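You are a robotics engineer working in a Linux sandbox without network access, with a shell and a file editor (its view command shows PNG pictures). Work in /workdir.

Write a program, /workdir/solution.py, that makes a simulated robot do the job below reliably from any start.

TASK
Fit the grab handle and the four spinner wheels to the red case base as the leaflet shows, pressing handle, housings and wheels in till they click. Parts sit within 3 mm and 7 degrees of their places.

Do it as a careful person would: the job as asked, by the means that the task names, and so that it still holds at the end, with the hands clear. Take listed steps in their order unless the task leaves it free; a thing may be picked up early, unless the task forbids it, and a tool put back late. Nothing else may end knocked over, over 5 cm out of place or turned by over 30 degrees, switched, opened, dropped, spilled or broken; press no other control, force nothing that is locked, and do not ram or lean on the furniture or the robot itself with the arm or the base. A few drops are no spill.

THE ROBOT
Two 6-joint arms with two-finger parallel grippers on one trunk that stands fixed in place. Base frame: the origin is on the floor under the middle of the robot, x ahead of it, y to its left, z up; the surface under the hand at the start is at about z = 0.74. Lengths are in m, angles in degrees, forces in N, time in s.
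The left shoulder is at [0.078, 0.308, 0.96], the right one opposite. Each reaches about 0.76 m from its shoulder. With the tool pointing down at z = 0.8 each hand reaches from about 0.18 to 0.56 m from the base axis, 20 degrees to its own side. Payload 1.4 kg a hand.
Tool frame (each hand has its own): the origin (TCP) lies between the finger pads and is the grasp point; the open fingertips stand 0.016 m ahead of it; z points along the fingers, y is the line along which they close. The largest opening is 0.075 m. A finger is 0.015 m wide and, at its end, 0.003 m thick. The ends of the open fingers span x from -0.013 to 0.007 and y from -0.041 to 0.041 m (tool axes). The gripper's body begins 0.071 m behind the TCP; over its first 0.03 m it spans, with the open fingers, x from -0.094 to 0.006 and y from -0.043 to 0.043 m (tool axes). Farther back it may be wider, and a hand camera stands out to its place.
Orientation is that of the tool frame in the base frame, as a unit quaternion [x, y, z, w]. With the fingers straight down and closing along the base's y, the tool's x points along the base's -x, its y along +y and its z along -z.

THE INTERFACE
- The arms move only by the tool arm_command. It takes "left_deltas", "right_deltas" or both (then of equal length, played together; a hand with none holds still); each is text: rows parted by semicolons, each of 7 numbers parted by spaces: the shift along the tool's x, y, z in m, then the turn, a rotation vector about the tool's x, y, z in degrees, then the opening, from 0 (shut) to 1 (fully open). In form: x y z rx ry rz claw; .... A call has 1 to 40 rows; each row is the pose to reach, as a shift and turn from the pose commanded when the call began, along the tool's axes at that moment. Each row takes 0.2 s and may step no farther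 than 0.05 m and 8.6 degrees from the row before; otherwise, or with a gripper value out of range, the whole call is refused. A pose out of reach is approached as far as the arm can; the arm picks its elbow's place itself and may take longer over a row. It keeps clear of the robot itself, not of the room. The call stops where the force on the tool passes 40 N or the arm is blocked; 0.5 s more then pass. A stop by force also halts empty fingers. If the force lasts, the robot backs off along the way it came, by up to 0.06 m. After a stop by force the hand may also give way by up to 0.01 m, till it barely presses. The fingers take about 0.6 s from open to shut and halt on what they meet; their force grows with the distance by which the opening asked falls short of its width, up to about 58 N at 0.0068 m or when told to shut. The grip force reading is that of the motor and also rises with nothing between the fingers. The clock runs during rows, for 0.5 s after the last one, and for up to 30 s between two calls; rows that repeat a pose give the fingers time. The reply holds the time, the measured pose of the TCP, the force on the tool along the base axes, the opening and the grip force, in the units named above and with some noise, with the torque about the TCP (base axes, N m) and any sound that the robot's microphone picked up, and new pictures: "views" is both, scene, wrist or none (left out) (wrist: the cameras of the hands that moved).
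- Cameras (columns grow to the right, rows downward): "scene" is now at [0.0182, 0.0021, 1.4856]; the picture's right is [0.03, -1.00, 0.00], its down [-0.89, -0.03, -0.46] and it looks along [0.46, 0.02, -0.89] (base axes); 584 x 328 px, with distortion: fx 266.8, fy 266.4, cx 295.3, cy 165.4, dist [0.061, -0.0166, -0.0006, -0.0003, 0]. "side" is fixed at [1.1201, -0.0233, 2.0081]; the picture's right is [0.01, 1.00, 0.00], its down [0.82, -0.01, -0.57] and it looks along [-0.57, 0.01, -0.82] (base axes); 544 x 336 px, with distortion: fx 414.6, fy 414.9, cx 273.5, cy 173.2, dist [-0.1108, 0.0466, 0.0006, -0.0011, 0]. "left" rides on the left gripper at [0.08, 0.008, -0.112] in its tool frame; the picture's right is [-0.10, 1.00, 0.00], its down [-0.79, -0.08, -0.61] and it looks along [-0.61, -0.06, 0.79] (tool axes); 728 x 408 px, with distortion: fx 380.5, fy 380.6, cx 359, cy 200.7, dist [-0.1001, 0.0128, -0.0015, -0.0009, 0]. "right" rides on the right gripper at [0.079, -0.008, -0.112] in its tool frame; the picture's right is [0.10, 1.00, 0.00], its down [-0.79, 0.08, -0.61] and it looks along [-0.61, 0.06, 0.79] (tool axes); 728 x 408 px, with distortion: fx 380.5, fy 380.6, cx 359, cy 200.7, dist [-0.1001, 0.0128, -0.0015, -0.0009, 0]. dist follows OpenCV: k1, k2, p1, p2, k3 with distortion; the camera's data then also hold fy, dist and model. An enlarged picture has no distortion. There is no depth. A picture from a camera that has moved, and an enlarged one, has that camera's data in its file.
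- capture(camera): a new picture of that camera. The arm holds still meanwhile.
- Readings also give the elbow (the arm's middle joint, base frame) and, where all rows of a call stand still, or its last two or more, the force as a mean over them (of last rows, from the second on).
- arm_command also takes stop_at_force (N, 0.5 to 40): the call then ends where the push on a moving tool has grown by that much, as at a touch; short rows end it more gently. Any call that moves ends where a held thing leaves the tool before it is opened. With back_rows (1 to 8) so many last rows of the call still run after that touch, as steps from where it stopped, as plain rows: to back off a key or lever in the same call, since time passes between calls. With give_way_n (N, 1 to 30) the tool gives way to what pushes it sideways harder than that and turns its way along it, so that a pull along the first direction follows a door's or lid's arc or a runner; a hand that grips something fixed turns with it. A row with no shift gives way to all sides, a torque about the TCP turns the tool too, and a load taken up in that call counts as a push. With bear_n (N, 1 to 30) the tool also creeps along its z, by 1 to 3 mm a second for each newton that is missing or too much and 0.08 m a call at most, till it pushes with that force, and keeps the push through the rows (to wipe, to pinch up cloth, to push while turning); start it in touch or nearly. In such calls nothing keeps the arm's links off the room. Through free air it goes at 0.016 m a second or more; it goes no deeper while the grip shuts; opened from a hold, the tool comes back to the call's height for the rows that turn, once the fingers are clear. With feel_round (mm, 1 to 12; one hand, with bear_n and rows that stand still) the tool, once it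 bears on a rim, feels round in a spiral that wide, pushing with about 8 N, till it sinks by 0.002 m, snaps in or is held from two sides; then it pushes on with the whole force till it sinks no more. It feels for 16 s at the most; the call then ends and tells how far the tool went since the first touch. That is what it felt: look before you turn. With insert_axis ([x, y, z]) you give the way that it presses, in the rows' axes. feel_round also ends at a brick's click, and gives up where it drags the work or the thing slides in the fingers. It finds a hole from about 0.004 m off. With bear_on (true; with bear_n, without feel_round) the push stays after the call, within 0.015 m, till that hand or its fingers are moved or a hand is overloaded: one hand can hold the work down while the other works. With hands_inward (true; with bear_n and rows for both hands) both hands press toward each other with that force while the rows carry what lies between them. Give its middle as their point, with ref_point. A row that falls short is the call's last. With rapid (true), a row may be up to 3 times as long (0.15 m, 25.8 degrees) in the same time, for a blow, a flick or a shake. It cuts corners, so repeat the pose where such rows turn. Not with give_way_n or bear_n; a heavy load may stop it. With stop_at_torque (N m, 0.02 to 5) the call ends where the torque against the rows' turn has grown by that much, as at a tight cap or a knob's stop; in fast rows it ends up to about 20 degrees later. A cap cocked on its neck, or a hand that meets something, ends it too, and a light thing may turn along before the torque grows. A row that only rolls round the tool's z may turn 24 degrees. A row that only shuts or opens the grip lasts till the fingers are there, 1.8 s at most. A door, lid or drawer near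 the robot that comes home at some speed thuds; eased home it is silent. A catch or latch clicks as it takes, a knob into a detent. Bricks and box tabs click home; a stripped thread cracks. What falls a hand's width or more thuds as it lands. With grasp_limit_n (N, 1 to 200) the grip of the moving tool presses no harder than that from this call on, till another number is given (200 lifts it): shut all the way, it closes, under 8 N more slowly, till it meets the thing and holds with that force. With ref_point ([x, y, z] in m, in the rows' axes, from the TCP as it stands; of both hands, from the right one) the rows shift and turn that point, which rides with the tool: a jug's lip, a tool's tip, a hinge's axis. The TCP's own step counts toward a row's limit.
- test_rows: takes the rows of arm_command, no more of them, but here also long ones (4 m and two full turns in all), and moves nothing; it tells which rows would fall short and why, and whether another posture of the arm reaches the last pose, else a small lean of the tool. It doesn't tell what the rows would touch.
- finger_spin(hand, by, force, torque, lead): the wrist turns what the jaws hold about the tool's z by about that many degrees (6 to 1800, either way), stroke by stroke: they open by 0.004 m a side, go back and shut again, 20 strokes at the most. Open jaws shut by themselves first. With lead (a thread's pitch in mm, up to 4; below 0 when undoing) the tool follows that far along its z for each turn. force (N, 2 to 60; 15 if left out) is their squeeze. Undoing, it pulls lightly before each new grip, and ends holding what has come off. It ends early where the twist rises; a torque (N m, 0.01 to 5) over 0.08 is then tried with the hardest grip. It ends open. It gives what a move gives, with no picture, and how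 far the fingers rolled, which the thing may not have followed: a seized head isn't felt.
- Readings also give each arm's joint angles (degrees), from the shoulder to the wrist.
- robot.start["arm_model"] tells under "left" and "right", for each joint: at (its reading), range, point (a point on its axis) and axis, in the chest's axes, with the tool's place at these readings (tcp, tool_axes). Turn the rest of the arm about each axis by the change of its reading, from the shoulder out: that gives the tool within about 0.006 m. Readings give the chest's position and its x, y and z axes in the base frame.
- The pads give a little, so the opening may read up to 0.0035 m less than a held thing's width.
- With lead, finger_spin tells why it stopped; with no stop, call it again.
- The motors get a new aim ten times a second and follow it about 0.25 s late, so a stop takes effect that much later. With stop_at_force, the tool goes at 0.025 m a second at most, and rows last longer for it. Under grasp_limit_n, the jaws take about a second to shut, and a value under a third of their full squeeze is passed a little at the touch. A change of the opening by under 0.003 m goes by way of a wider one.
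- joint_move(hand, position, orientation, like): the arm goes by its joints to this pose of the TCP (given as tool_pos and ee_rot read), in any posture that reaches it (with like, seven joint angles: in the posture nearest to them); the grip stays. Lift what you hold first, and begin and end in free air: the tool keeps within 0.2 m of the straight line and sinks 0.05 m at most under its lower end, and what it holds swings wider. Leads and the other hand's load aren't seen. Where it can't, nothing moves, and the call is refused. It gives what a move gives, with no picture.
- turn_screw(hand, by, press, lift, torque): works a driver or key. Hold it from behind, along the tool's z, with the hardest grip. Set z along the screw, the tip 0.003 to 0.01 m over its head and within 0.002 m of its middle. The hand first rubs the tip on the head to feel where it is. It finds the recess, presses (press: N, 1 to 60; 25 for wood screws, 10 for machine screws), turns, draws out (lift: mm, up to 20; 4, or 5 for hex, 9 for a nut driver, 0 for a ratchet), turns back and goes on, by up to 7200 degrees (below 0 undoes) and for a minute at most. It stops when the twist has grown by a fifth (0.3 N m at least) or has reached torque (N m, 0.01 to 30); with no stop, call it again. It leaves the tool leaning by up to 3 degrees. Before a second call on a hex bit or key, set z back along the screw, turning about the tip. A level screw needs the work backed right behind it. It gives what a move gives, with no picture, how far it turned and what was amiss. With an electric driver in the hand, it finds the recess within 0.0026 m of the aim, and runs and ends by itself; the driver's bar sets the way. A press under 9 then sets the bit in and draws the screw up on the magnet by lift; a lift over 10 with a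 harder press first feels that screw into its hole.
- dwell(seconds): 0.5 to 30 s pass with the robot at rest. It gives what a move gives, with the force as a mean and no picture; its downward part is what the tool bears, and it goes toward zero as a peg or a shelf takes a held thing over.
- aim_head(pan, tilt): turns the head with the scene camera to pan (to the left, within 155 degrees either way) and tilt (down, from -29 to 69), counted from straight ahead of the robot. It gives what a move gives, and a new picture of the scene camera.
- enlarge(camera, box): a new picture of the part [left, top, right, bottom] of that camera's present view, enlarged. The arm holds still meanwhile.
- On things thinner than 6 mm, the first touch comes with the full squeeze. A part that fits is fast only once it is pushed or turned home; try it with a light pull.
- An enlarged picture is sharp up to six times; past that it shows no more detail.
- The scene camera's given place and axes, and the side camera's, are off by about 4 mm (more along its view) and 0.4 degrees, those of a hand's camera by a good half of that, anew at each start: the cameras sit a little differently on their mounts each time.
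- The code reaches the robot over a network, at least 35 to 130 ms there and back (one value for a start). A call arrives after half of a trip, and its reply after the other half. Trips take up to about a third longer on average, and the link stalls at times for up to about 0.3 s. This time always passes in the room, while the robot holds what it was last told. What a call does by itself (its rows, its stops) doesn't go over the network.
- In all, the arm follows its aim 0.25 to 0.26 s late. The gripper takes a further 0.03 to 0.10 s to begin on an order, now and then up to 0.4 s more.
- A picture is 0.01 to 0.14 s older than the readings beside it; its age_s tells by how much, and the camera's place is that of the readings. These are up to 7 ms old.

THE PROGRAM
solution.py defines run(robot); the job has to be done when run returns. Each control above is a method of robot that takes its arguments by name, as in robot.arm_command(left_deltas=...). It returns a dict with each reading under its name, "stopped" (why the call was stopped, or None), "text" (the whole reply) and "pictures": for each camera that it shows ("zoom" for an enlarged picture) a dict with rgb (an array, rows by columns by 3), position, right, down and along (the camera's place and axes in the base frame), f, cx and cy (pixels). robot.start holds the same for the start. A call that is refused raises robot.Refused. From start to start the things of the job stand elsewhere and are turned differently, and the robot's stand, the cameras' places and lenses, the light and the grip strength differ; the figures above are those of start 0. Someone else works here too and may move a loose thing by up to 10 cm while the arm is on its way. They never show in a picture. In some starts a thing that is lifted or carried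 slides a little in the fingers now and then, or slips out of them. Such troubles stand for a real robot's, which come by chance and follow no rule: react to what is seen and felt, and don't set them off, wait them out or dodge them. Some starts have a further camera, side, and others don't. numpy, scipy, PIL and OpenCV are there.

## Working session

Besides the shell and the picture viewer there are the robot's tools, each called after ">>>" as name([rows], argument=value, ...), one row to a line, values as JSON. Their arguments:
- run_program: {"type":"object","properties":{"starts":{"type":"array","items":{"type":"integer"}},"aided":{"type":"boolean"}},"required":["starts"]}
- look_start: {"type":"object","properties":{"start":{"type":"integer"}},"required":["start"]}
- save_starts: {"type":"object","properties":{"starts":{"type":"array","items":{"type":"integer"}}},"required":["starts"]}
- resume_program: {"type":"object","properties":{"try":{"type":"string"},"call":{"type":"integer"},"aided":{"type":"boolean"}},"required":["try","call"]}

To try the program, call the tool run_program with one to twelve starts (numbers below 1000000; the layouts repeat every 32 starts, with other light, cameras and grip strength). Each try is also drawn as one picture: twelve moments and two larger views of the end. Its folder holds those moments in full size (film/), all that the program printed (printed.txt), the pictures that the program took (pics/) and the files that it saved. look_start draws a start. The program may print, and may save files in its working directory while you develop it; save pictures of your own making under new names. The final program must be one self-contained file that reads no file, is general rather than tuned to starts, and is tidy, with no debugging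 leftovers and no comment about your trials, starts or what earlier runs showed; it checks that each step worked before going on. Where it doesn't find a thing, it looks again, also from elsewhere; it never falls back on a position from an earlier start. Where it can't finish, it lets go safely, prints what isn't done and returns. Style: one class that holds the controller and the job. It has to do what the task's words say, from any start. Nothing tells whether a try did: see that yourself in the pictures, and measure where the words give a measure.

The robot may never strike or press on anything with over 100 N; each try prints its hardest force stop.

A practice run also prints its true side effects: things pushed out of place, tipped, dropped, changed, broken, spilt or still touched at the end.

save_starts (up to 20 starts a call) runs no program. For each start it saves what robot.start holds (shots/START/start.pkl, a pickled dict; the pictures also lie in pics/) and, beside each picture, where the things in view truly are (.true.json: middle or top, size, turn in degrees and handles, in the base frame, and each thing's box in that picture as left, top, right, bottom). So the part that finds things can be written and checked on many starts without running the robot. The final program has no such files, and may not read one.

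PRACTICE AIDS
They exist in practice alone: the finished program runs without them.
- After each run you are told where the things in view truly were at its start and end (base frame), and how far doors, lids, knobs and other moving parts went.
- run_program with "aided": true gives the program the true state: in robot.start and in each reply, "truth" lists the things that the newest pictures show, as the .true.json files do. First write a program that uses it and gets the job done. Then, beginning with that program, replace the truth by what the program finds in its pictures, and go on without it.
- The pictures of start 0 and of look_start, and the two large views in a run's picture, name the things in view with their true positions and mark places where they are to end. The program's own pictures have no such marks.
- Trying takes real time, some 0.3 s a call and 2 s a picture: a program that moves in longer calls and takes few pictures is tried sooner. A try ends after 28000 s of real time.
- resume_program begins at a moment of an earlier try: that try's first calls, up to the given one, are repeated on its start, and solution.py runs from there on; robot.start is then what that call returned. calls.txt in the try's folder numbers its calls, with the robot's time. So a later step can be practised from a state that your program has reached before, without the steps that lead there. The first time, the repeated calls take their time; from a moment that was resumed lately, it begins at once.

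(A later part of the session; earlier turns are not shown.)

```bash
cd /workdir && cat dev/build.py && cat src/g_control.py | sed -n 1,420p
```

```text
"""dev: build.py final -> solution.py is the real program; build.py debug [module] -> solution.py is a frozen copy plus the logging subclass"""
import glob,sys
code='\n\n'.join(open(f).read().rstrip('\n')+'\n' for f in sorted(glob.glob('/workdir/src/[a-z]_*.py')))
if sys.argv[1]=='debug': code+='\n\n'+''.join(open('/workdir/dev/%s.py'%m).read() for m in ['log']+sys.argv[2:])
open('/workdir/solution.py','w').write(code); compile(code,'solution.py','exec'); print(len(code.split('\n')),'lines')
# ---------------------------------------------------------------- the controller and the job

HEAD_FIELD = np.array([-1, -0.31, 0.9, 0.45])
WRIST_BOX = [100, 0, 620, 292]
WRIST_CAMERA = {hand: pose(rz((90 + 5.62 * side) * DEG) @ rx(-37.74 * DEG), (0.08, 0.008 * side, -0.112))
                for hand, side in SIDE.items()}
STIFFNESS = np.array([80, 80, 80, 10, 10, 10.0])
FRICTION_LAG = np.radians([0.3, 0.7, 0.45, 0.45, 0.45, 0.45])
STICK_SLIP = np.radians([0.15, 0.2, 0.25, 0.13, 0.12, 0.1])

# The filter's state has rows of six: the base's twist, then for each arm its joints' offsets, gains and play,
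# the twists of its root and its camera, and a drift of the tool that fades as the arm moves on.
ARM_ROWS = {'left': slice(1, 7), 'right': slice(7, 13)}
ARM_SCATTER = np.array([[2 * DEG] * 6, [0.012] * 6, np.radians([0.2, 0.03, 0.03, 0.03, 0.1, 0.1]),
                        [7 * MM] * 3 + [0.6 * DEG] * 3, [2 * MM, 2 * MM, 3.5 * MM] + [0.25 * DEG] * 3,
                        [0.8 * MM] * 3 + [0.2 * DEG] * 3])
MID_JOINTS = np.radians([0, 25, 90, 55, 0, 0])
MID_TABLE = pose(p=(0.4, 0, 0.8))

SWINGS = np.radians(np.arange(-105, 106, 15))
MOST_MOVES, MOST_SETBACKS_IN_A_ROW = 80, 10


def require(condition, trouble):
    """Breaks off the present move; the job goes on from a new survey."""
    if not condition:
        raise RuntimeError(trouble)


def looking_at(hand, target, yaw, tilt, distance):
    """The tool pose that has a target in the middle of the wrist view."""
    R, mount = rz(yaw * DEG) @ ry(np.pi - tilt * DEG), WRIST_CAMERA[hand]
    return pose(R, target - R @ apply(mount, distance * rx(14 * DEG)[:, 2]))


class Assembler:
    def __init__(self, robot):
        self.robot = robot
        self.reading = robot.start
        self.aim = {hand: self.joints(hand) for hand in SIDE}
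        self.opening = {hand: FULL_OPENING for hand in SIDE}
        self.lag = {hand: np.array([-FRICTION_LAG, FRICTION_LAG]) for hand in SIDE}
        self.state = np.zeros((13, 6))
        self.cover = np.diag(np.vstack([np.zeros(6), ARM_SCATTER, ARM_SCATTER]).ravel() ** 2)
        self.last_look = dict(self.aim)
        self.tiles = []
        self.base_origin = None
        self.label = 0.0
        self.things = []
        self.clicks = np.zeros(len(STACK_PLACES), int)
        self.swivels = np.zeros(len(STACK_PLACES))
        self.held = None
        self.stance = None
        self.rescues = 8
        self.maps = {}
        self.room = Record(field=None, roots=None, offsets=None, table=None, clutter=None, mishaps=[])

    # ------------------------------------------------------------ readings and the arms' true places

    def call(self, control, **arguments):
        reply = getattr(self.robot, control)(**arguments)
        if 'left_tool_pos' in reply:
            self.reading = reply
        self.count_clicks(str(reply.get('heard')))
        return reply

    def count_clicks(self, heard):
        """Books catches that snap in or pop out to the stack that a hand is nearest to."""
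        change = heard.count('snap') - heard.count('pop')
        if change and self.base_origin is not None:
            tool = min((inv(self.base()) @ self.tool(hand) for hand in SIDE), key=lambda T: norm(T[:3, 3]))
            self.clicks[stack_of(tool)] = max(self.clicks[stack_of(tool)] + change, 0)

    def joints(self, hand):
        """The joint readings, sharpened by the finer reading of the tool's place."""
        a, side = self.reading[hand + '_joint angles'], SIDE[hand]
        q = np.radians([-side * a[0], a[1], a[3], a[4], side * (a[5] - 90), -side * a[6]])
        J, miss = jacobian(hand, q, np.zeros(3))[:3], self.reading[hand + '_tool_pos'] - tool_pose(hand, q)[:3, 3]
        return q + J.T @ np.linalg.solve(J @ J.T + 0.002 * np.eye(3), miss)

    def links(self, hand, state=None):
        """The joint readings, less the play that each joint has taken up on its last way."""
        q, play = self.joints(hand), (self.state if state is None else state)[ARM_ROWS[hand]][2]
        return q - play * np.tanh((self.aim[hand] - q) / (0.15 * DEG))

    def tool(self, hand, state=None):
        offset, gain, *_, drift = (self.state if state is None else state)[ARM_ROWS[hand]]
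        q = self.links(hand, state)
        return nudge(self.root(hand, state) @ tool_pose(hand, q + offset + gain * (q - MID_JOINTS)), drift)

    def root(self, hand, state=None):
        return nudge(MID_TABLE, (self.state if state is None else state)[ARM_ROWS[hand]][3]) @ inv(MID_TABLE)

    def mount(self, hand, state=None):
        return nudge(WRIST_CAMERA[hand], (self.state if state is None else state)[ARM_ROWS[hand]][4])

    def camera(self, hand, state=None):
        return self.tool(hand, state) @ self.mount(hand, state)

    def base(self, state=None):
        return nudge(self.base_origin, (self.state if state is None else state)[0])

    def readings_at(self, hand, q):
        """What the joints read, play aside, when they truly stand at some angles."""
        offset, gain = self.state[ARM_ROWS[hand]][:2]
        return (q - offset + gain * MID_JOINTS) / (1 + gain)

    def solve(self, hand, T):
        """The joint readings at which the tool truly stands at T."""
        drift = nudge(np.eye(4), self.state[ARM_ROWS[hand]][5])
        return self.readings_at(hand, joints_for(hand, inv(self.root(hand)) @ T @ inv(drift)))

    # ------------------------------------------------------------ moving

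    def send(self, hand, aims):
        """Commands a row of joint aims."""
        while len(aims):
            twists = twist_to(tool_pose(hand, self.aim[hand]), tool_pose(hand, aims[:40]))
            twists = twists[np.maximum.accumulate(norm(twists[:, 3:], axis=1)) < 150 * DEG]
            rows = np.c_[twists[:, :3], twists[:, 3:] / DEG, np.full(len(twists), self.opening[hand] / FULL_OPENING)]
            text = ';'.join(' '.join(f'{value:.6f}' for value in row) for row in rows)
            stop = self.call('arm_command', views='none', **{hand + '_deltas': text})['stopped']
            self.aim[hand], aims = self.joints(hand) if stop else aims[len(rows) - 1], aims[len(rows):]
            require(not stop, f'the {hand} arm stopped: {stop}')

    def fix_aim(self, hand):
        """Makes the commanded pose known again, by commanding the present one. Only in free air."""
        T = tool_pose(hand, self.joints(hand))
        with suppress(self.robot.Refused):
            q = self.joints(hand)
            self.call('joint_move', hand=hand, position=T[:3, 3].tolist(), like=self.reading[hand + '_joint angles'],
                      orientation=Rotation.from_matrix(T[:3, :3]).as_quat().tolist())
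            self.aim[hand] = q

    def follow(self, hand, goals):
        """Leads the joints through goals, making up for their friction and play; a joint with no way to go rests."""
        leads = self.lag[hand] + np.outer((-1, 1), self.state[ARM_ROWS[hand]][2])
        first = at = self.links(hand)
        aim, aims, way = self.aim[hand], [], np.zeros(6)
        for goal in np.clip(goals, *JOINT_RANGE.T):
            goes = np.abs(goal - at) > 0.04 * DEG
            way = np.where(goes, np.sign(goal - at), way)
            aim, at = np.where(goes, goal + np.where(way > 0, leads[1], leads[0]), aim), np.where(goes, goal, at)
            aims.append(aim)
        self.send(hand, paced(hand, self.aim[hand], aims))
        lag = self.aim[hand] - self.joints(hand)
        learnt = ((at - first) * way > 1.5 * DEG) & (np.abs(lag) < 3 * FRICTION_LAG)
        self.lag[hand] += 0.25 * (learnt & (way == [[-1], [1]])) * (lag - self.lag[hand])

    def glide(self, hand, *poses, pace=0.015):
        """Moves the tool in straight lines through some poses."""
        steps = [straight_line(A, B, pace) for A, B in zip([self.tool(hand), *poses], poses)]
        self.follow(hand, self.solve(hand, np.vstack(steps)))

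    def travel(self, hand, goal):
        """Moves the tool to a pose by the joints, over whatever is in the way."""
        load = apply(self.held.grip, self.held.item.kind.points[::60]) if self.holds(hand) else np.zeros((1, 3))
        way = route(self.map_room(), hand, self.tool(hand), goal, self.reading[hand + '_width'], load)
        require(way is not None, f'no free way for the {hand} arm')
        self.follow(hand, self.readings_at(hand, way))

    def set_opening(self, hand, opening):
        self.opening[hand] = min(opening, FULL_OPENING)
        self.send(hand, self.aim[hand][None])

    def trim(self, hand, T, point, slack, tries=4):
        """Small steps of as few joints as will do, till a point of the tool is as near its goal as slack allows.

        slack is the covariance of the errors that may stay, in the robot's axes. Gives the error in those terms.
        """
        weight, last = np.linalg.cholesky(inv(slack)).T, np.inf
        for attempt in range(tries + 1):
            now = self.tool(hand)
            error = weight @ np.r_[apply(T, point) - apply(now, point), rotvec(T[:3, :3] @ now[:3, :3].T)]
            J = weight @ jacobian(hand, self.joints(hand), point)
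            steps = [use * (np.linalg.pinv(J * use) @ error) for use in product((0, 1), repeat=6)]
            step = min(steps, key=lambda s: np.sum((error - J @ s) ** 2) + np.sum((J * STICK_SLIP * (s != 0)) ** 2))
            blocked = norm(error) > max(3, 0.75 * last) and last > 3
            if norm(error) < 1 or attempt == tries or blocked or not step.any():
                return norm(error)
            last = norm(error)
            self.follow(hand, (self.links(hand) + step)[None])

    def press(self, hand, point, force):
        """Aims the soft joints so that a point of the tool bears down with a force."""
        q = self.joints(hand)
        bend = -force * jacobian(hand, q, point)[2] / STIFFNESS
        aim = q + bend + np.tanh(bend / FRICTION_LAG) * FRICTION_LAG
        self.send(hand, np.vstack([joint_line(hand, self.aim[hand], aim, 0.01), aim]))

    def ease(self, hand):
        """Takes the strain off the joints."""
        self.send(hand, joint_line(hand, self.aim[hand], self.joints(hand), 0.015))

    # ------------------------------------------------------------ seeing with a hand's camera

    def wrist_view(self, hand):
        view = make_view(self.call('enlarge', camera=hand, box=WRIST_BOX)['pictures']['zoom'])
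        q = self.joints(hand)
        kept = 0.97 * np.exp(-norm(q - self.last_look[hand]) / (25 * DEG))
        self.last_look[hand] = q
        drift = np.arange(6) + 6 * (ARM_ROWS[hand].stop - 1)
        self.state.ravel()[drift] *= kept
        self.cover[drift] *= kept
        self.cover[:, drift] *= kept
        self.cover[drift, drift] += (1 - kept ** 2) * ARM_SCATTER[5] ** 2
        view.hand, view.pose, view.fingers = hand, self.camera(hand), finger_shape(self.reading[hand + '_width'], pad=1.0)
        view.screens = [apply(inv(self.mount(hand)), view.fingers.faces)]
        return view

    def forecast(self, predict):
        """A pose that depends on the filter's state, its derivative and its covariance."""
        T = predict(self.state)
        steps = 1e-5 * np.eye(self.state.size).reshape(-1, *self.state.shape)
        J = 1e5 * twist_to(T, np.array([predict(self.state + step) for step in steps])).T
        return T, J, J @ self.cover @ J.T + spread(0.1 * MM, 0.03 * DEG)

    def learn(self, view, shape, predict, least, guesses=1):
        """Fits a shape about where the filter expects it in a view, and updates the filter if the fit has that support."""
        before = self.state
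        T, J, cover = self.forecast(predict)
        for twist in [np.zeros(6), *np.random.default_rng(0).multivariate_normal(np.zeros(6), 2 * cover, guesses - 1)]:
            found = fit_shape(view, shape, nudge(T, twist), cover, view.screens, passes=4)
            if found.support >= least:
                break
        else:
            return False
        for _ in range(2):
            gain = self.cover @ J.T @ inv(cover)
            self.state = before + (gain @ (twist_to(T, found.pose) + J @ (self.state - before).ravel())).reshape(-1, 6)
            T, J, cover = self.forecast(predict)
        gain = self.cover @ J.T @ inv(cover)
        self.cover = self.cover - gain @ (cover - inv(inv(cover) + found.information)) @ gain.T
        view.pose = self.camera(view.hand)
        return True

    def see_fingers(self, view):
        bare = Record(**{**vars(view), 'screens': []})
        return self.learn(bare, finger_shape(self.reading[view.hand + '_width']),
                          lambda state: inv(self.mount(view.hand, state)), 0.5)

    def loosen_base(self, shift):
        self.cover[:6, :6] += np.diag([shift, shift, 0, 0, 0, shift / 0.2]) ** 2

    def work(self):
        """The shape of the base with the parts on it."""
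        return solid(BASE.shape, *[moved(item.kind.shape, self.seat_of(item)) for item in self.seated()])

    def see_base(self, view, guesses=1):
        return self.learn(view, self.work(), lambda state: inv(self.camera(view.hand, state)) @ self.base(state), 0.38, guesses)

    def see_held(self, view):
        """Measures how the held part sits in the fingers, between which it may have slid or swung."""
        shape, mount = self.held.item.kind.shape, self.mount(view.hand)
        screens = [*view.screens, apply(inv(view.pose) @ self.base(), self.work().faces)]

        def fit(grip, shift, swing, passes):
            cover = spread((shift, 0.6 * shift, shift), (1.5 * DEG, swing, 1.5 * DEG), inv(grip) @ PADS)
            return fit_shape(view, shape, inv(mount) @ grip, cover, screens, passes)
        found = fit(self.held.grip, 1.2 * MM, 2 * DEG, 4)
        swung, twisted = (PADS @ pose(turns) @ inv(PADS) @ self.held.grip for turns in (ry(SWINGS), rz(SWINGS / 2)))
        rolled = (swung[2:-2, None] @ pose(rz(AROUND[::2]))).reshape(-1, 4, 4)
        for grips in (swung, twisted, rolled)[:2 + (self.held.item.kind is FORK)]:
            if found.support < 0.85 * max(self.held.support, 0.45):
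                best = max((fit(grip, 4 * MM, 8 * DEG, 3) for grip in grips), key=lambda other: other.support)
                best = fit(mount @ best.pose, 1.2 * MM, 2 * DEG, 4)
                found = best if best.support > 1.12 * found.support else found
        self.held.support = found.support * (found.support > 0.33)
        if self.held.support:
            self.held.grip = mount @ found.pose
            view.screens = [*view.screens, apply(found.pose, shape.faces)]

    def see_steady(self, hand):
        """A view in which the held part sits much as it did before."""
        view, before = self.wrist_view(hand), self.held.grip
        self.see_held(view)
        slid = twist_to(before, self.held.grip)
        require(self.held.support, f'can\'t make out the {self.held.item.kind.name} in the hand')
        require(norm(slid[:3]) < 7 * MM and norm(slid[3:]) < 10 * DEG, f'the {self.held.item.kind.name} slid in the fingers')
        return view

    def see_work(self, hand):
        """One look at the held part and the base together. From some sides the base is out of the picture."""
        view = self.see_steady(hand)
        self.loosen_base(0.2 * MM)
        if len(edge_samples(view, self.work(), inv(view.pose) @ self.base(), view.screens).edge) > 90:
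            self.find_base(view)

    def find_base(self, view):
        """Fits the base; if need be, with more doubt about the arm's joints and the base's place."""
        offsets = np.arange(6) + 6 * ARM_ROWS[view.hand].start
        for doubt in (1, 2):
            if self.see_base(view):
                return
            self.cover[offsets, offsets] += (0.4 * doubt * DEG) ** 2
            self.loosen_base(3 * doubt * MM)
        require(self.see_base(view, 8), 'the base isn\'t where it was')

    def see_part(self, view, item, T, cover):
        """The pose of a part that should be near T, and the support for it."""
        others = [apply(inv(view.pose) @ self.place(other), other.kind.shape.faces) for other in self.things
                  if other is not item and other.kind is not LEAFLET]
        found = fit_shape(view, item.kind.shape, inv(view.pose) @ T, cover, [*view.screens, *others], passes=4)
        return Record(pose=view.pose @ found.pose, support=found.support)

    # ------------------------------------------------------------ what is where

    def seated(self, stack=None):
        """The parts on the base, or on one of its stacks, from the bottom up."""
        parts = [item for item in self.things if item.seat is not None and stack in (None, stack_of(item.seat))]
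        return sorted(parts, key=lambda item: item.seat[2, 3])

    def loose(self):
        return [item for item in self.things if item.kind in PARTS and item.seat is None]

    def swivel_of(self, item):
        return self.swivels[stack_of(item.seat)] * (item.kind in SWIVELLING)

    def seat_of(self, item):
        return swivelled(item.seat, self.swivel_of(item))

    def note_swivel(self, item, yaw):
        if item.kind in SWIVELLING:
            self.swivels[stack_of(item.seat)] = (yaw + np.pi) % (2 * np.pi) - np.pi

    def place(self, item):
        return item.pose if item.seat is None else self.base() @ self.seat_of(item)

    def placed(self, wanted=lambda item: True):
        """The kinds and poses of all things, or of some."""
        return [(item.kind, self.place(item)) for item in self.things if wanted(item)]

    def clicks_owed(self, stack):
        return sum(item.kind.clicks for item in self.seated(stack)) - self.clicks[stack]

    def fitted(self, item):
        """Whether a part needs no more work. The top part of a stack answers for those under it."""
        if item.seat is None:
            return False
        stack = stack_of(item.seat)
        return item is not self.seated(stack)[-1] or self.clicks_owed(stack) <= 0 and abs(self.swivel_of(item)) < 4 * DEG

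    def left_to_fit(self, kind):
        return kind.count - sum(item.kind is kind and self.fitted(item) for item in self.things)

    def missing(self, kind):
        items = self.things + ([self.held.item] if self.held else [])
        return kind.count - sum(item.kind is kind for item in items)

    def forget(self, item):
        self.things = [other for other in self.things if other is not item]

    def holds(self, hand):
        return self.held is not None and self.held.hand == hand

    # ------------------------------------------------------------ surveying the table

    def park(self, hand):
        if self.room.field is None:
            self.follow(hand, joint_line(hand, self.joints(hand), PARKED[hand], 0.04))
        elif self.holds(hand):
            self.travel(hand, pose(ry(np.pi), (0.34, 0.36 * SIDE[hand], 0.89)))
        elif norm(self.joints(hand) - PARKED[hand]) > 12 * DEG:
            self.travel(hand, tool_pose(hand, PARKED[hand]))
            self.fix_aim(hand)

    def head_view(self):
        if not self.tiles:
            self.tiles = tiles_of(self.call('aim_head', pan=0, tilt=56)['pictures']['scene'], HEAD_FIELD)
        view = make_view(joined([self.call('enlarge', camera='scene', box=box)['pictures']['zoom'] for box in self.tiles], HEAD_FIELD))
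        prepare_search(view, np.any([arm_mask(view, hand, self.joints(hand)) for hand in SIDE], axis=0))
        return view

    def level_at(self, view, pixel):
        """The height of what a part that shows at a pixel rests on."""
        for item in self.things:
            if item.kind.top and covers(item, ground(view, pixel, TABLE_Z + item.kind.top + 12 * MM)):
                return TABLE_Z + item.kind.top
        return TABLE_Z

    def track(self, view, kinds):
        """Checks that the loose things of some kinds are still in their places, and looks for those that aren't."""
        for item in [item for item in self.things if item.kind in kinds and item.seat is None]:
            fit = examine(view, item.kind, item.pose)
            if fit.quality > max(0.2, 0.7 * item.quality) and fit.in_sight > 0.5:
                level = self.level_at(view, pixels_of(view, apply(fit.pose, item.kind.middle))) if item.kind in PARTS else TABLE_Z
                item.pose, item.quality = set_down(view, item.kind, fit.pose, level), fit.quality
            elif fit.in_sight > 0.5:
                self.forget(item)
                continue
            account_for(view, item.kind, item.pose)
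        self.find(view, kinds)

    def find(self, view, kinds):
        wanted = [kind for kind in kinds for _ in range(self.missing(kind))]
        for fit in search(view, wanted, self.level_at if kinds[0] in PARTS else lambda *_: TABLE_Z):
            self.things.append(Record(kind=fit.kind, pose=fit.pose, quality=fit.quality, seat=None))

    def shows_seated(self, view, base, item, swivels):
        """Whether the head's view shows a part on its seat at one of some swivels; the base's pose is the view's."""
        others = [BASE.shape, *[moved(other.kind.shape, self.seat_of(other)) for other in self.seated() if other is not item]]
        screens, fits = [apply(base, solid(*others).faces)], []
        for swivel in swivels if item.kind in SWIVELLING else [0]:
            T = swivelled(item.seat, swivel)
            found = fit_shape(view, item.kind.shape, base @ T, level_spread(T, 0.7 * MM, 1.5 * MM, 1 * DEG, 4 * DEG), screens)
            fits.append((found.support, swivel + yaw_between(T, inv(base) @ found.pose)))
        support, swivel = max(fits)
        if support > 0.28 and abs(swivel - self.swivel_of(item)) > (4.5 if item.kind is WHEEL else 9) * DEG:
            self.note_swivel(item, swivel)
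        return support > 0.28

    def audit(self, view):
        """Checks that the top part of each stack is still there, and whether a missing part sits on it."""
        base = fit_shape(view, self.work(), inv(view.pose) @ self.base_origin, resting_spread(BASE, self.base_origin), view.screens)
        for stack, kinds in enumerate(STACK_KINDS):
            column = pixels_of(view, apply(self.base_origin, STACK_PLACES[stack] + np.outer((0, 0.07), Z_AXIS)))
            if base.support < 0.28 or view.veiled[widened(filled([column], view.size), 41)].any():
                continue
            parts, shows = self.seated(stack), partial(self.shows_seated, view, base.pose)
            if parts and not (shows(parts[-1], [self.swivel_of(parts[-1])]) or shows(parts[-1], AROUND)):
```

```bash
cd /workdir && sed -n 420,700p src/g_control.py
```

```text
            if parts and not (shows(parts[-1], [self.swivel_of(parts[-1])]) or shows(parts[-1], AROUND)):
                self.forget(parts[-1])
            elif len(parts) < len(kinds) and self.missing(kinds[len(parts)]):
                seat = kinds[len(parts)].seats[stack % 4]
                item = Record(kind=kinds[len(parts)], pose=self.base() @ seat, quality=0.0, seat=seat)
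                if shows(item, AROUND):
                    self.things.append(item)

    def note_base(self):
        """Takes the base's place from the survey, keeping its front and what the filter has learnt."""
        require(not self.missing(BASE), 'can\'t find the base')
        T = next(item.pose for item in self.things if item.kind is BASE)
        T = pose(rz(np.arctan2(T[1, 0], T[0, 0])), (*T[:2, 3], TABLE_Z))
        if self.base_origin is None:
            self.base_origin = T
        T = T @ pose(rz(np.pi * (T[:3, 0] @ self.base_origin[:3, 0] < 0)))
        moved_by = norm(twist_to(self.base_origin, T) * (1, 1, 1, 0.2, 0.2, 0.2))
        if moved_by > 2 * MM:
            self.base_origin = T
            self.loosen_base(min(moved_by, 3 * MM))

    def survey(self):
        for hand in SIDE:
            self.park(hand)
        view = self.head_view()
        if self.seated():
            self.audit(view)
        bare = view.screens
        for item in self.seated():
            T = self.base_origin @ self.seat_of(item)
            account_for(view, item.kind, T)
            view.screens = [*view.screens, apply(inv(view.pose) @ T, item.kind.shape.faces)]
        self.track(view, [BASE])
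        self.note_base()
        view.screens = [*bare, view.screens[-1]]
        for kinds in ([LEAFLET], STANDS, [HANDLE, HOUSING, WHEEL], [FORK]):
            self.track(view, kinds)
        self.room.table, self.room.clutter = table_map(view)
        self.maps = {}
        self.map_room()
        return view

    def room_with(self, things):
        return Record(**{**vars(self.room), 'field': distance_field(relief(self.room.clutter, things))})

    def map_room(self, leaving=None):
        """Works out the clearances for the things as they stand, or as if one of them weren't there."""
        things = self.placed(lambda item: item is not leaving)
        key = b''.join(T.tobytes() for _, T in things)
        if key not in self.maps:
            self.maps = dict([*self.maps.items()][-1:]) | {key: self.room_with(things).field}
        self.room.field, self.room.roots = self.maps[key], {hand: self.root(hand) for hand in SIDE}
        self.room.offsets = {hand: self.state[ARM_ROWS[hand]][0] for hand in SIDE}
        return self.room

    def look_from(self, hand, target, outlooks):
        """Takes a wrist view of a target from the first outlook (yaw, tilt, distance) with room and a clear sight."""
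        poses = np.array([looking_at(hand, target, yaw * SIDE[hand], tilt, distance) for yaw, tilt, distance in outlooks])
        free = stance_risks(self.room, hand, poses, np.full(len(poses), WIDEST_GRIP)) < 3
        sights = np.linspace(target, (poses @ WRIST_CAMERA[hand])[:, :3, 3], 40)[6:]
        if free.any():
            self.travel(hand, poses[np.argmax(free * (1 + (clearance(self.room.field, sights).min(axis=0) > 8 * MM)))])
            return self.wrist_view(hand)

    def calibrate(self, hand):
        """Looks at the base from several sides, to learn the arm's errors and which side the label is on."""
        seen = 0
        for yaw, tilt, distance in ((-40, 0, 0.36), (0, 20, 0.3), (-75, 10, 0.3), (-20, 5, 0.3), (-55, 20, 0.33), (10, 0, 0.33)):
            outlooks = [(yaw, tilt + more, distance * share) for more in (0, 10, 20) for share in (1, 0.9)]
            view = self.look_from(hand, self.base()[:3, 3] + (0, 0.05 * SIDE[hand], 0.05), outlooks)
            if view and not seen:
                self.see_fingers(view)
            if view and self.see_base(view, 20):
                self.label += label_vote(view, self.base())
                seen += 1
            if seen == 3:
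                return self.park(hand)
        require(seen > 1, f'the {hand} hand\'s camera can\'t make out the base')

    def face_label(self):
        """Turns the base's axes so that its label faces -y."""
        require(abs(self.label) > 0.1, 'can\'t tell which side of the base has the label')
        if self.label < 0:
            signs = np.r_[-1, -1, 1, -1, -1, 1, np.ones(self.state.size - 6)]
            self.base_origin = self.base_origin @ pose(rz(np.pi))
            self.state, self.cover = self.state * signs.reshape(-1, 6), self.cover * np.outer(signs, signs)
            self.label = -self.label

    def search_in(self, view, spot, kind):
        """Looks afresh for the loose parts of a kind about a spot on the table; tells whether it found any."""
        prepare_search(view, silhouette(view, view.fingers, self.tool(view.hand)))
        for item in self.things:
            if item.kind is kind and item.seat is None and norm(item.pose[:2, 3] - spot) < 0.03:
                self.forget(item)
            else:
                account_for(view, item.kind, self.place(item))
        count = len(self.things)
        self.find(view, [kind])
        return len(self.things) > count

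    def search_at(self, hand, spot, kind):
        outlooks = product((0, -40, 40, -80, 80), (0, -15, 15, 30), (0.3, 0.36))
        view = self.look_from(hand, np.r_[spot, TABLE_Z], outlooks)
        if view:
            self.search_in(view, spot, kind)

    def look_around(self, kind):
        """Takes a close look at the loose parts of a kind, and seeks missing ones where the head's camera can't see."""
        places = [item.pose[:2, 3] for item in self.things if item.kind is kind and item.seat is None]
        blind = [(x, y * side) for side, x, y in product((1, -1), (0.22, 0.45, 0.68), (0.05, 0.28, 0.5))]
        for k, spot in enumerate(places + blind):
            hand, other = sorted(SIDE, key=lambda hand: -spot[1] * SIDE[hand])
            if k < len(places) or self.missing(kind):
                self.park(other)
                self.search_at(hand, spot, kind)

    # ------------------------------------------------------------ planning a move

    def stations(self, item, relay):
        """Where a part can go: free seats, the far ones first; if need be, places to take a new grip at."""
        kind, base = item.kind, self.base()
        taken = [stack_of(other.seat) for other in self.seated() if other.kind is kind and other is not item]
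        seats = [seat for seat in kind.seats if stack_of(seat) not in taken]
        far = max((base @ seat)[0, 3] for seat in seats)
        stations = [Record(pose=base @ swivelled(seat, swivel), seat=seat, swivel=swivel, final=swivel == 0,
                           toll=20 * (far - (base @ seat)[0, 3]) + RELAY_RISK * (swivel != 0))
                    for seat in seats for swivel in (AROUND if kind is FORK else [0])]
        return stations + (table_stations(kind, free_spots(self.room)) if relay else [])

    def ways_in(self, item, hands, skew):
        """The risk of taking up a part, for each hand and grip."""
        grips, T = item.kind.grips, self.place(item)
        poses, widths = askew(T @ grips.poses, grips.widths, skew)
        risks = np.array([stance_risks(self.map_room(leaving=item), hand, poses, grips.widths) for hand in hands])
        if skew and np.isfinite(risks).any():
            risks = np.maximum(risks, [stance_risks(self.map_room(), hand, poses, widths) for hand in hands])
            risks += 3 + abs(skew) / (12 * DEG) + 2 * grips.risks
        return risks

    def plan_for(self, item, stations, ahead):
        """The best way to take up a part, given the risk to come for each hand and grip."""
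        best = NO_PLAN
        for skew in [0, *SKEWS * (item.seat is None)]:
            way_in = self.ways_in(item, SIDE, skew)
            hand, grip = np.unravel_index(np.argmin(way_in + ahead), ahead.shape)
            if way_in[hand, grip] + ahead[hand, grip] < best.risk:
                best = Record(action=self.carry, item=item, hand=list(SIDE)[hand], grip=item.kind.grips.poses[grip], skew=skew,
                              stations=stations, ahead=ahead[hand], way_in=way_in[hand, grip],
                              risk=way_in[hand, grip] + ahead[hand, grip])
            if item.seat is not None or np.isfinite(best.risk) and best.way_in < FAIR_RISK:
                break
        return best

    def plan_in_place(self, item):
        """The best way to grip a seated part so as to press it home, and to swivel it toward where it should point."""
        swivel = self.swivel_of(item) - np.clip(self.swivel_of(item), -MOST_SWIVEL, MOST_SWIVEL)
        goal, grips = self.base() @ swivelled(item.seat, swivel), item.kind.grips
        plan = self.plan_for(item, [], grips.risks + weigh(self.map_room(leaving=item), SIDE, goal[None], grips)[0])
        return Record(**{**vars(plan), 'action': self.reseat, 'swivel': swivel})

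    def plan_move(self, item, relay):
        if item.seat is not None and (item.kind.clicks or abs(self.swivel_of(item)) < MOST_SWIVEL):
            return self.plan_in_place(item)
        room, grips = self.map_room(leaving=item), item.kind.grips
        stations = self.stations(item, relay)
        return self.plan_for(item, stations, grips.risks + plan_ahead(room, grips, stations))

    def plan_push(self, item, later):
        """The best way to push a part to where it is easier to grip; later is the room as it will be by then."""
        kind, best, widths = item.kind, NO_PLAN, np.full(len(LEANS), PUSH_OPENING)
        present, room = self.room_with(self.placed()), self.map_room(leaving=item)
        shifts = free_shifts(room, kind, item.pose)
        if not len(shifts):
            return best
        onward = least_risks(later, kind, shifted(item.pose, shifts)) + 10 * norm(shifts, axis=1)
        onward += PUSH_RISK * (3 if kind is HANDLE or kind is WHEEL else 1)
        for k, hand in product(np.argsort(onward), SIDE):
            if onward[k] < best.risk:
                stances = pushing_stances(kind, item.pose, unit(shifts[k]))
                risks = stance_risks(present, hand, stances, widths)
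                for share in np.linspace(0.25, 1, 4):
                    use = risks + onward[k] < best.risk
                    risks[use] = np.maximum(risks[use], stance_risks(room, hand, shifted(stances[use], share * shifts[k]), widths[use]))
                risks += onward[k] + 3 * np.abs(stances[:, :3, 1] @ unit(shifts[k]))
                if risks.min() < best.risk:
                    best = Record(action=self.push, item=item, hand=hand, stance=stances[risks.argmin()], shift=shifts[k],
                                  risk=risks.min())
        return best

    def plan_fetch(self, item, later, crowded):
        """The best way to set a part down clear of all else (crowded), where it will be easy to grip later."""
        grips, stations = item.kind.grips, table_stations(item.kind, free_spots(crowded))
        if not stations:
            return NO_PLAN
        poses = np.array([station.pose for station in stations])
        for station, risk in zip(stations, least_risks(later, item.kind, poses)):
            station.onward = station.toll - RELAY_RISK + risk
        onward = np.array([station.onward for station in stations])[:, None, None]
        plan = self.plan_for(item, stations, grips.risks + np.min(weigh(crowded, SIDE, poses, grips) + onward, axis=0))
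        return Record(**{**vars(plan), 'risk': plan.way_in + RELAY_RISK})

    def plan_freeing(self, item, fitted, neighbours=2):
        """The best step toward an easy grip on a loose part once some kinds are fitted.

        That may be to leave it (no action), to carry or push it away, or first to carry away one of its neighbours.
        """
        seats = [(kind, self.base() @ seat) for kind in fitted for seat in kind.seats]
        later = self.room_with(seats + self.placed(lambda other: other.kind not in fitted and other is not item))
        best = Record(action=None, risk=least_risks(later, item.kind, item.pose[None])[0])
        if best.risk < FAIR_RISK:
            return best
        crowded = self.room_with(seats + self.placed())
        best = min(best, self.plan_fetch(item, later, crowded), key=risk_of)
        if best.risk > HIGH_RISK:
            best = min(best, self.plan_push(item, later), key=risk_of)
        others = [other for other in self.loose() if other is not item]
        for other in sorted(others, key=lambda other: norm(other.pose[:2, 3] - item.pose[:2, 3]))[:neighbours]:
            fetch = self.plan_fetch(other, later, crowded) if best.risk > HIGH_RISK else NO_PLAN
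            if fetch.risk < best.risk:
                self.forget(other)
                fetch.risk += self.plan_freeing(item, fitted, 0).risk
                self.things.append(other)
                best = min(best, fetch, key=risk_of)
        return best

    def plan_rescue(self):
        """The easiest way to move out one of the parts that the fitted parts would later hem in, or None."""
        plans = [self.plan_freeing(item, PARTS[:PARTS.index(item.kind) + 1]) for item in self.loose()
                 if near(self.base(), BASE, item.pose)]
        return min((plan for plan in plans if plan.action), key=risk_of, default=None)

    def plan(self, kind):
        """The least risky next move for a part of a kind that isn't fitted yet, or None."""
        items = [item for item in self.things if item.kind is kind and not self.fitted(item)]
        best = NO_PLAN
        for relay, item in product((False, True), sorted(items, key=lambda item: item.seat is None)):
            if best.risk > FAIR_RISK * (1 + relay):
                best = min(best, self.plan_move(item, relay), key=risk_of)
        for item in [best.item] if np.isfinite(best.risk) else items:
            if item.seat is None and best.way_in > HIGH_RISK:
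                step = self.plan_freeing(item, [])
                if step.action and step.risk < best.way_in:
                    return step
        return best if np.isfinite(best.risk) else None

    def choose_station(self, stations):
        """The best station for the part as it sits in the hand, with the symmetry that it goes there in."""
        kind, hand = self.held.item.kind, self.held.hand
        grips = Record(poses=kind.symmetries @ inv(self.held.grip), widths=np.full(len(kind.symmetries), self.held.width))
        risks = weigh(self.room, [hand], np.array([station.pose for station in stations]), grips)[:, 0]
        risks += np.array([[station.onward] for station in stations])
        station, symmetry = np.unravel_index(risks.argmin(), risks.shape)
        return (stations[station], kind.symmetries[symmetry]) if np.isfinite(risks.min()) else None

    # ------------------------------------------------------------ taking a part up

    def inspect(self, hand, item):
        """Looks at a part from above, and gives its pose. It must lie much as it was thought to."""
        view, T = self.wrist_view(hand), self.place(item)
        if item.seat is not None:
            self.find_base(view)
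            T = self.place(item)
        for shift in (5 * MM, 12 * MM):
            found = self.see_part(view, item, T, level_spread(T, shift, 4 * MM, 5 * DEG, 6 * DEG))
            if found.support > 0.42:
                break
        if found.support < 0.35 and item.seat is None and not self.search_in(view, T[:2, 3], item.kind):
            self.search_at(hand, T[:2, 3], item.kind)
        require(found.support >= 0.35, f'the {item.kind.name} isn\'t where it was')
        return found.pose

    def choose_grip(self, plan, T):
        """The best grip close to the planned one, now that the part has been seen from near, and the opening for it."""
        item, grips = plan.item, plan.item.kind.grips
        turned = norm(twist_to(self.place(item) @ plan.grip, T @ grips.poses)[:, 3:], axis=1)
        was, now = apply(item.pose, item.kind.points), apply(T, item.kind.points)
        item.pose = shifted(T, (*(was - now).mean(axis=0)[:2], was[:, 2].min() - now[:, 2].min()))
        risks = self.ways_in(item, [plan.hand], plan.skew)[0] + plan.ahead + (turned / (20 * DEG)) ** 2
        risks[turned > 50 * DEG] = np.inf
        best = risks.argmin()
        require(np.isfinite(risks[best]), f'no room to grip the {item.kind.name}')
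```

```bash
cd /workdir && sed -n 700,961p src/g_control.py
```

```text
        require(np.isfinite(risks[best]), f'no room to grip the {item.kind.name}')
        stance, width = askew(self.place(item) @ grips.poses[best], grips.widths[best], plan.skew)
        widths = np.minimum(width + np.array([8, 4, 0]) * MM, WIDEST_GRIP)
        tight = stance_risks(self.room, plan.hand, np.tile(stance, (3, 1, 1)), widths)
        height = hand_room(self.room, plan.hand, posture(self.room, plan.hand, stance[None]), widths[:1])[1][0]
        grip = inv(T) @ raised(T @ grips.poses[best], max(1 * MM - height, 0))
        return grip, grips.widths[best], widths[np.argmin(tight + (0, 0.7, 2))] + 2 * LEAST_PLAY

    def grasp(self, plan):
        hand, item = plan.hand, plan.item
        self.stance = askew(self.place(item) @ plan.grip, 0, plan.skew)[0]
        self.opening[hand] = FULL_OPENING
        self.travel(hand, hovering(self.stance))
        T = self.inspect(hand, item)
        grip, width, self.opening[hand] = self.choose_grip(plan, T)
        back = backed(askew(T @ grip, 0, plan.skew)[0], BACK_OFF)
        self.glide(hand, raised(back, 0.02), back)
        found = self.see_part(self.wrist_view(hand), item, T, spread(2 * MM, 2 * DEG))
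        require(found.support > 0.3, f'the {item.kind.name} isn\'t where it was')
        goal = askew(found.pose @ grip, 0, plan.skew)[0]
        self.glide(hand, backed(goal, 0.018), goal, pace=0.007)
        for tries, most in ((0, 5), (2, 3.5)):
            require(self.trim(hand, goal, np.zeros(3), spread(1.5 * MM, 2 * DEG), tries) < most, f'can\'t get at the {item.kind.name}')
        tool = self.tool(hand)
        self.set_opening(hand, 0)
        reading = self.reading[hand + '_width']
        require(reading > 4 * MM if plan.skew else -6 * MM < reading - width < 2.5 * MM, f'missed the {item.kind.name}')
        self.forget(item)
        self.held = Record(item=item, hand=hand, grip=inv(grip) if plan.skew else inv(tool) @ found.pose,
                           width=max(width, reading), support=0.55, origin=tool)

    def carry(self, plan):
        self.grasp(plan)
        hand, tool = plan.hand, self.tool(plan.hand)
        self.glide(hand, raised(tool, 0.025), pace=0.008)
        self.glide(hand, raised(tool, HOVER))
        self.see_held(self.wrist_view(hand))
        self.deliver(plan.stations)

    def reseat(self, plan):
        self.grasp(plan)
        self.see_work(plan.hand)
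        self.settle(plan.item.seat, plan.swivel)

    def push(self, plan):
        """Sets the fingertips down behind a part and pushes it over the table."""
        hand, item, way, self.stance = plan.hand, plan.item, unit(plan.shift), plan.stance
        self.opening[hand] = 0.05
        self.travel(hand, hovering(shifted(plan.stance, 0.025 * way)))
        stance = shifted(plan.stance, centre_of(item.kind, self.inspect(hand, item)) - centre_of(item.kind, item.pose))
        self.set_opening(hand, PUSH_OPENING)
        self.glide(hand, raised(backed(stance, BACK_OFF), 0.02), backed(stance, BACK_OFF), stance, pace=0.008)
        require(self.trim(hand, stance, FINGERTIPS, spread(2 * MM, 4 * DEG), 2) < 3.5, f'can\'t get behind the {item.kind.name}')
        end = shifted(stance, plan.shift + 10 * MM * way)
        self.glide(hand, end, pace=0.006)
        self.glide(hand, shifted(end, -8 * MM * way))
        self.withdraw(hand)
        item.pose, item.quality = shifted(item.pose, plan.shift), 0.0
        self.room.mishaps.append(plan.stance)

    # ------------------------------------------------------------ setting it down and fitting it

    def let_go(self, seat):
        hand, item = self.held.hand, self.held.item
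        self.ease(hand)
        item.pose, item.quality, item.seat = self.tool(hand) @ self.held.grip, 0.0, seat
        self.things.append(item)
        width, self.held = self.held.width, None
        self.set_opening(hand, width + 2 * LEAST_PLAY + 1 * MM)
        self.withdraw(hand)

    def withdraw(self, hand):
        back = backed(self.tool(hand), BACK_OFF)
        self.glide(hand, back, raised(back, HOVER / 2), pace=0.01)

    def put_down(self, T):
        """Sets the held part on the table, or lets it go just above where the fingers would touch first."""
        hand = self.held.hand
        self.travel(hand, raised(T, 0.04) @ inv(self.held.grip))
        if self.held.support:
            self.see_steady(hand)
        goal = T @ inv(self.held.grip)
        height = hand_room(self.room, hand, posture(self.room, hand, goal[None]), np.array([self.held.width]))[1][0]
        self.glide(hand, raised(goal, 0.01), pace=0.01)
        miss = self.trim(hand, raised(goal, 0.01), np.zeros(3), spread(3 * MM, 3 * DEG), 1)
        require(miss < (3 if self.held.support else 7), 'can\'t get down to the table')
        if miss < 3:
            self.glide(hand, raised(goal, -min(height + 1.5 * MM, 3 * MM)), pace=0.003)
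        self.let_go(None)

    def off_seat(self, seat):
        """The held part's twist from a seat, in the base's axes."""
        T = inv(self.base()) @ self.tool(self.held.hand) @ self.held.grip
        return np.r_[T[:3, 3] - seat[:3, 3], rotvec(T[:3, :3] @ seat[:3, :3].T)]

    def enter(self, seat, mouth):
        """Lines the held part up over a mouth and dips it in by the shoulder alone, which keeps the other joints from slipping."""
        hand, tip = self.held.hand, self.held.item.kind.tip
        for attempt in range(4):
            point, goal = apply(self.held.grip, tip), self.base() @ raised(seat, mouth) @ inv(self.held.grip)
            arc = jacobian(hand, self.joints(hand), point)[:, 1]
            dip = np.eye(6)[1] / -arc[2]
            start = self.root(hand) @ tool_pose(hand, joints_for(hand, inv(self.root(hand)) @ goal) - 4 * MM * dip)
            slack = spread(0.35 * self.held.item.kind.catch, 1.2 * DEG) + np.outer(arc, arc) * (2 * MM / arc[2]) ** 2
            if attempt == 0:
                self.glide(hand, start, pace=0.008)
                require(self.off_seat(seat)[2] < mouth + 12 * MM, f'the {self.held.item.kind.name} is held up on its way in')
            elif self.trim(hand, start, point, slack, 0) < 1.7:
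                break
            self.trim(hand, start, point, slack, 3)
            self.see_work(hand)
        for _ in range(2):
            over = self.off_seat(seat)[2] - mouth
            if over > -2 * MM:
                self.follow(hand, (self.links(hand) + (over + 3.5 * MM) * dip)[None])

    def push_home(self, seat):
        """Presses the held part down till it, and whatever has come loose under it, has clicked."""
        hand, kind = self.held.hand, self.held.item.kind

        def owed():
            return self.clicks_owed(stack_of(seat)) + kind.clicks > 0
        self.glide(hand, self.base() @ raised(seat, -1 * MM) @ inv(self.held.grip), pace=0.003)
        for force in (5, 10, 16, 23) if owed() else (3, 6, 10):
            height = self.off_seat(seat)[2]
            if height < -4.5 * MM or not owed() and (kind.clicks or height < 0.7 * MM):
                break
            self.press(hand, apply(self.held.grip, kind.tip), force)
        require(not (kind.clicks and owed()), f'the {kind.name} didn\'t click')
        if not kind.clicks:
            self.see_work(hand)
        require(self.off_seat(seat)[2] < 5 * MM, f'the {kind.name} didn\'t go in')

    def settle(self, seat, swivel):
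        """Pushes the held part home, lets it go and measures how it sits."""
        hand, item = self.held.hand, self.held.item
        self.push_home(swivelled(seat, swivel))
        self.let_go(seat)
        self.note_swivel(item, swivel)
        view = self.wrist_view(hand)
        self.loosen_base(1 * MM)
        self.find_base(view)
        T = self.place(item)
        found = self.see_part(view, item, T, level_spread(T, 1 * MM, 2 * MM, 1.5 * DEG, 5 * DEG))
        require(found.support > 0.3, f'can\'t see the {item.kind.name} in its place')
        self.note_swivel(item, swivel + yaw_between(T, found.pose))

    def insert(self, seat, swivel):
        hand, kind, goal = self.held.hand, self.held.item.kind, swivelled(seat, swivel)
        self.travel(hand, self.base() @ raised(goal, kind.mouths[0] + 0.045) @ inv(self.held.grip))
        self.see_work(hand)
        self.glide(hand, self.base() @ raised(goal, kind.mouths[0] + 0.015) @ inv(self.held.grip), pace=0.01)
        self.see_work(hand)
        for mouth in kind.mouths:
            self.enter(goal, mouth)
        self.settle(seat, swivel)

    def resting_places(self):
        """Stations on the table for the held part, lying as it did when it was taken up."""
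        kind, T = self.held.item.kind, self.held.origin @ self.held.grip
        rest = pose(T[:3, :3], (*-(T[:3, :3] @ kind.middle)[:2], -(kind.points @ T[2, :3]).min()))
        return [Record(pose=pose(rz(yaw), spot) @ rest, seat=None, final=False, onward=50)
                for yaw in AROUND for spot in free_spots(self.room)]

    def deliver(self, stations):
        """Takes the held part to the best station; to the table if it can't be made out in the hand."""
        self.map_room()
        choice = self.held.support and self.choose_station(stations) or self.choose_station(self.resting_places())
        require(choice, f'no place to put the {self.held.item.kind.name}')
        station, symmetry = choice
        self.stance = station.pose @ symmetry @ inv(self.held.grip)
        if station.seat is None:
            self.put_down(station.pose @ symmetry)
        else:
            self.insert(station.seat @ symmetry, station.swivel)

    # ------------------------------------------------------------ the job

    def recover(self):
        """Gets the hands clear after a setback."""
        if self.held and self.reading[self.held.hand + '_width'] < self.held.width / 2:
            self.held = None
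        for hand in SIDE:
            if norm(self.joints(hand) - PARKED[hand]) > 12 * DEG:
                self.ease(hand)
                if self.holds(hand):
                    self.glide(hand, raised(self.tool(hand), 0.04), pace=0.008)
                else:
                    self.set_opening(hand, max(self.opening[hand], self.reading[hand + '_width'] + 8 * MM))
                    self.withdraw(hand)
                self.fix_aim(hand)

    def move_one(self, kind):
        """Takes one part a step nearer to its seat."""
        if self.held:
            item = self.held.item
            self.see_held(self.wrist_view(self.held.hand))
            stations = self.stations(item, True)
            plan_ahead(self.room, item.kind.grips, stations)
            return self.deliver([station for station in stations if station.seat is None or item.kind is kind])
        plan = self.rescues and self.plan_rescue()
        self.rescues = self.rescues - 1 if plan else 0
        plan = plan or self.plan(kind)
        if plan is None:
            self.look_around(kind)
            self.survey()
            plan = self.plan(kind)
        require(plan, f'no {kind.name} is in sight and within reach')
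        plan.action(plan)

    def prepare(self):
        for hand in SIDE:
            self.fix_aim(hand)
        self.label = label_vote(self.survey(), self.base_origin)
        for hand in SIDE:
            self.calibrate(hand)
        self.face_label()

    def due(self):
        """The kind of part that is to be fitted next, or None."""
        return next((kind for kind in PARTS if self.left_to_fit(kind)), None)

    def run(self):
        setbacks, ready = 0, False
        for _ in range(MOST_MOVES):
            try:
                self.stance = None
                if not ready:
                    self.prepare()
                    ready = True
                self.survey()
                if self.due() is None:
                    break
                self.move_one(self.due())
                setbacks = 0
            except (RuntimeError, self.robot.Refused) as trouble:
                print('Setback:', trouble)
                setbacks += 1
                if self.stance is not None:
                    self.room.mishaps.append(self.stance)
                with suppress(RuntimeError, self.robot.Refused):
                    self.recover()
                if setbacks == MOST_SETBACKS_IN_A_ROW:
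                    break
        self.finish()

    def finish(self):
        for _ in range(3):
            with suppress(RuntimeError, self.robot.Refused):
                if self.held:
                    self.held.support = 0
                    self.room.mishaps += [self.stance] * (self.stance is not None)
                    self.deliver([])
        for hand in SIDE:
            with suppress(RuntimeError, self.robot.Refused):
                self.park(hand)
        undone = [f'{self.left_to_fit(kind)} x {kind.name}' for kind in PARTS if self.left_to_fit(kind)]
        print('Not fitted: ' + ', '.join(undone) if undone else 'All parts are fitted.')


def run(robot):
    Assembler(robot).run()
```

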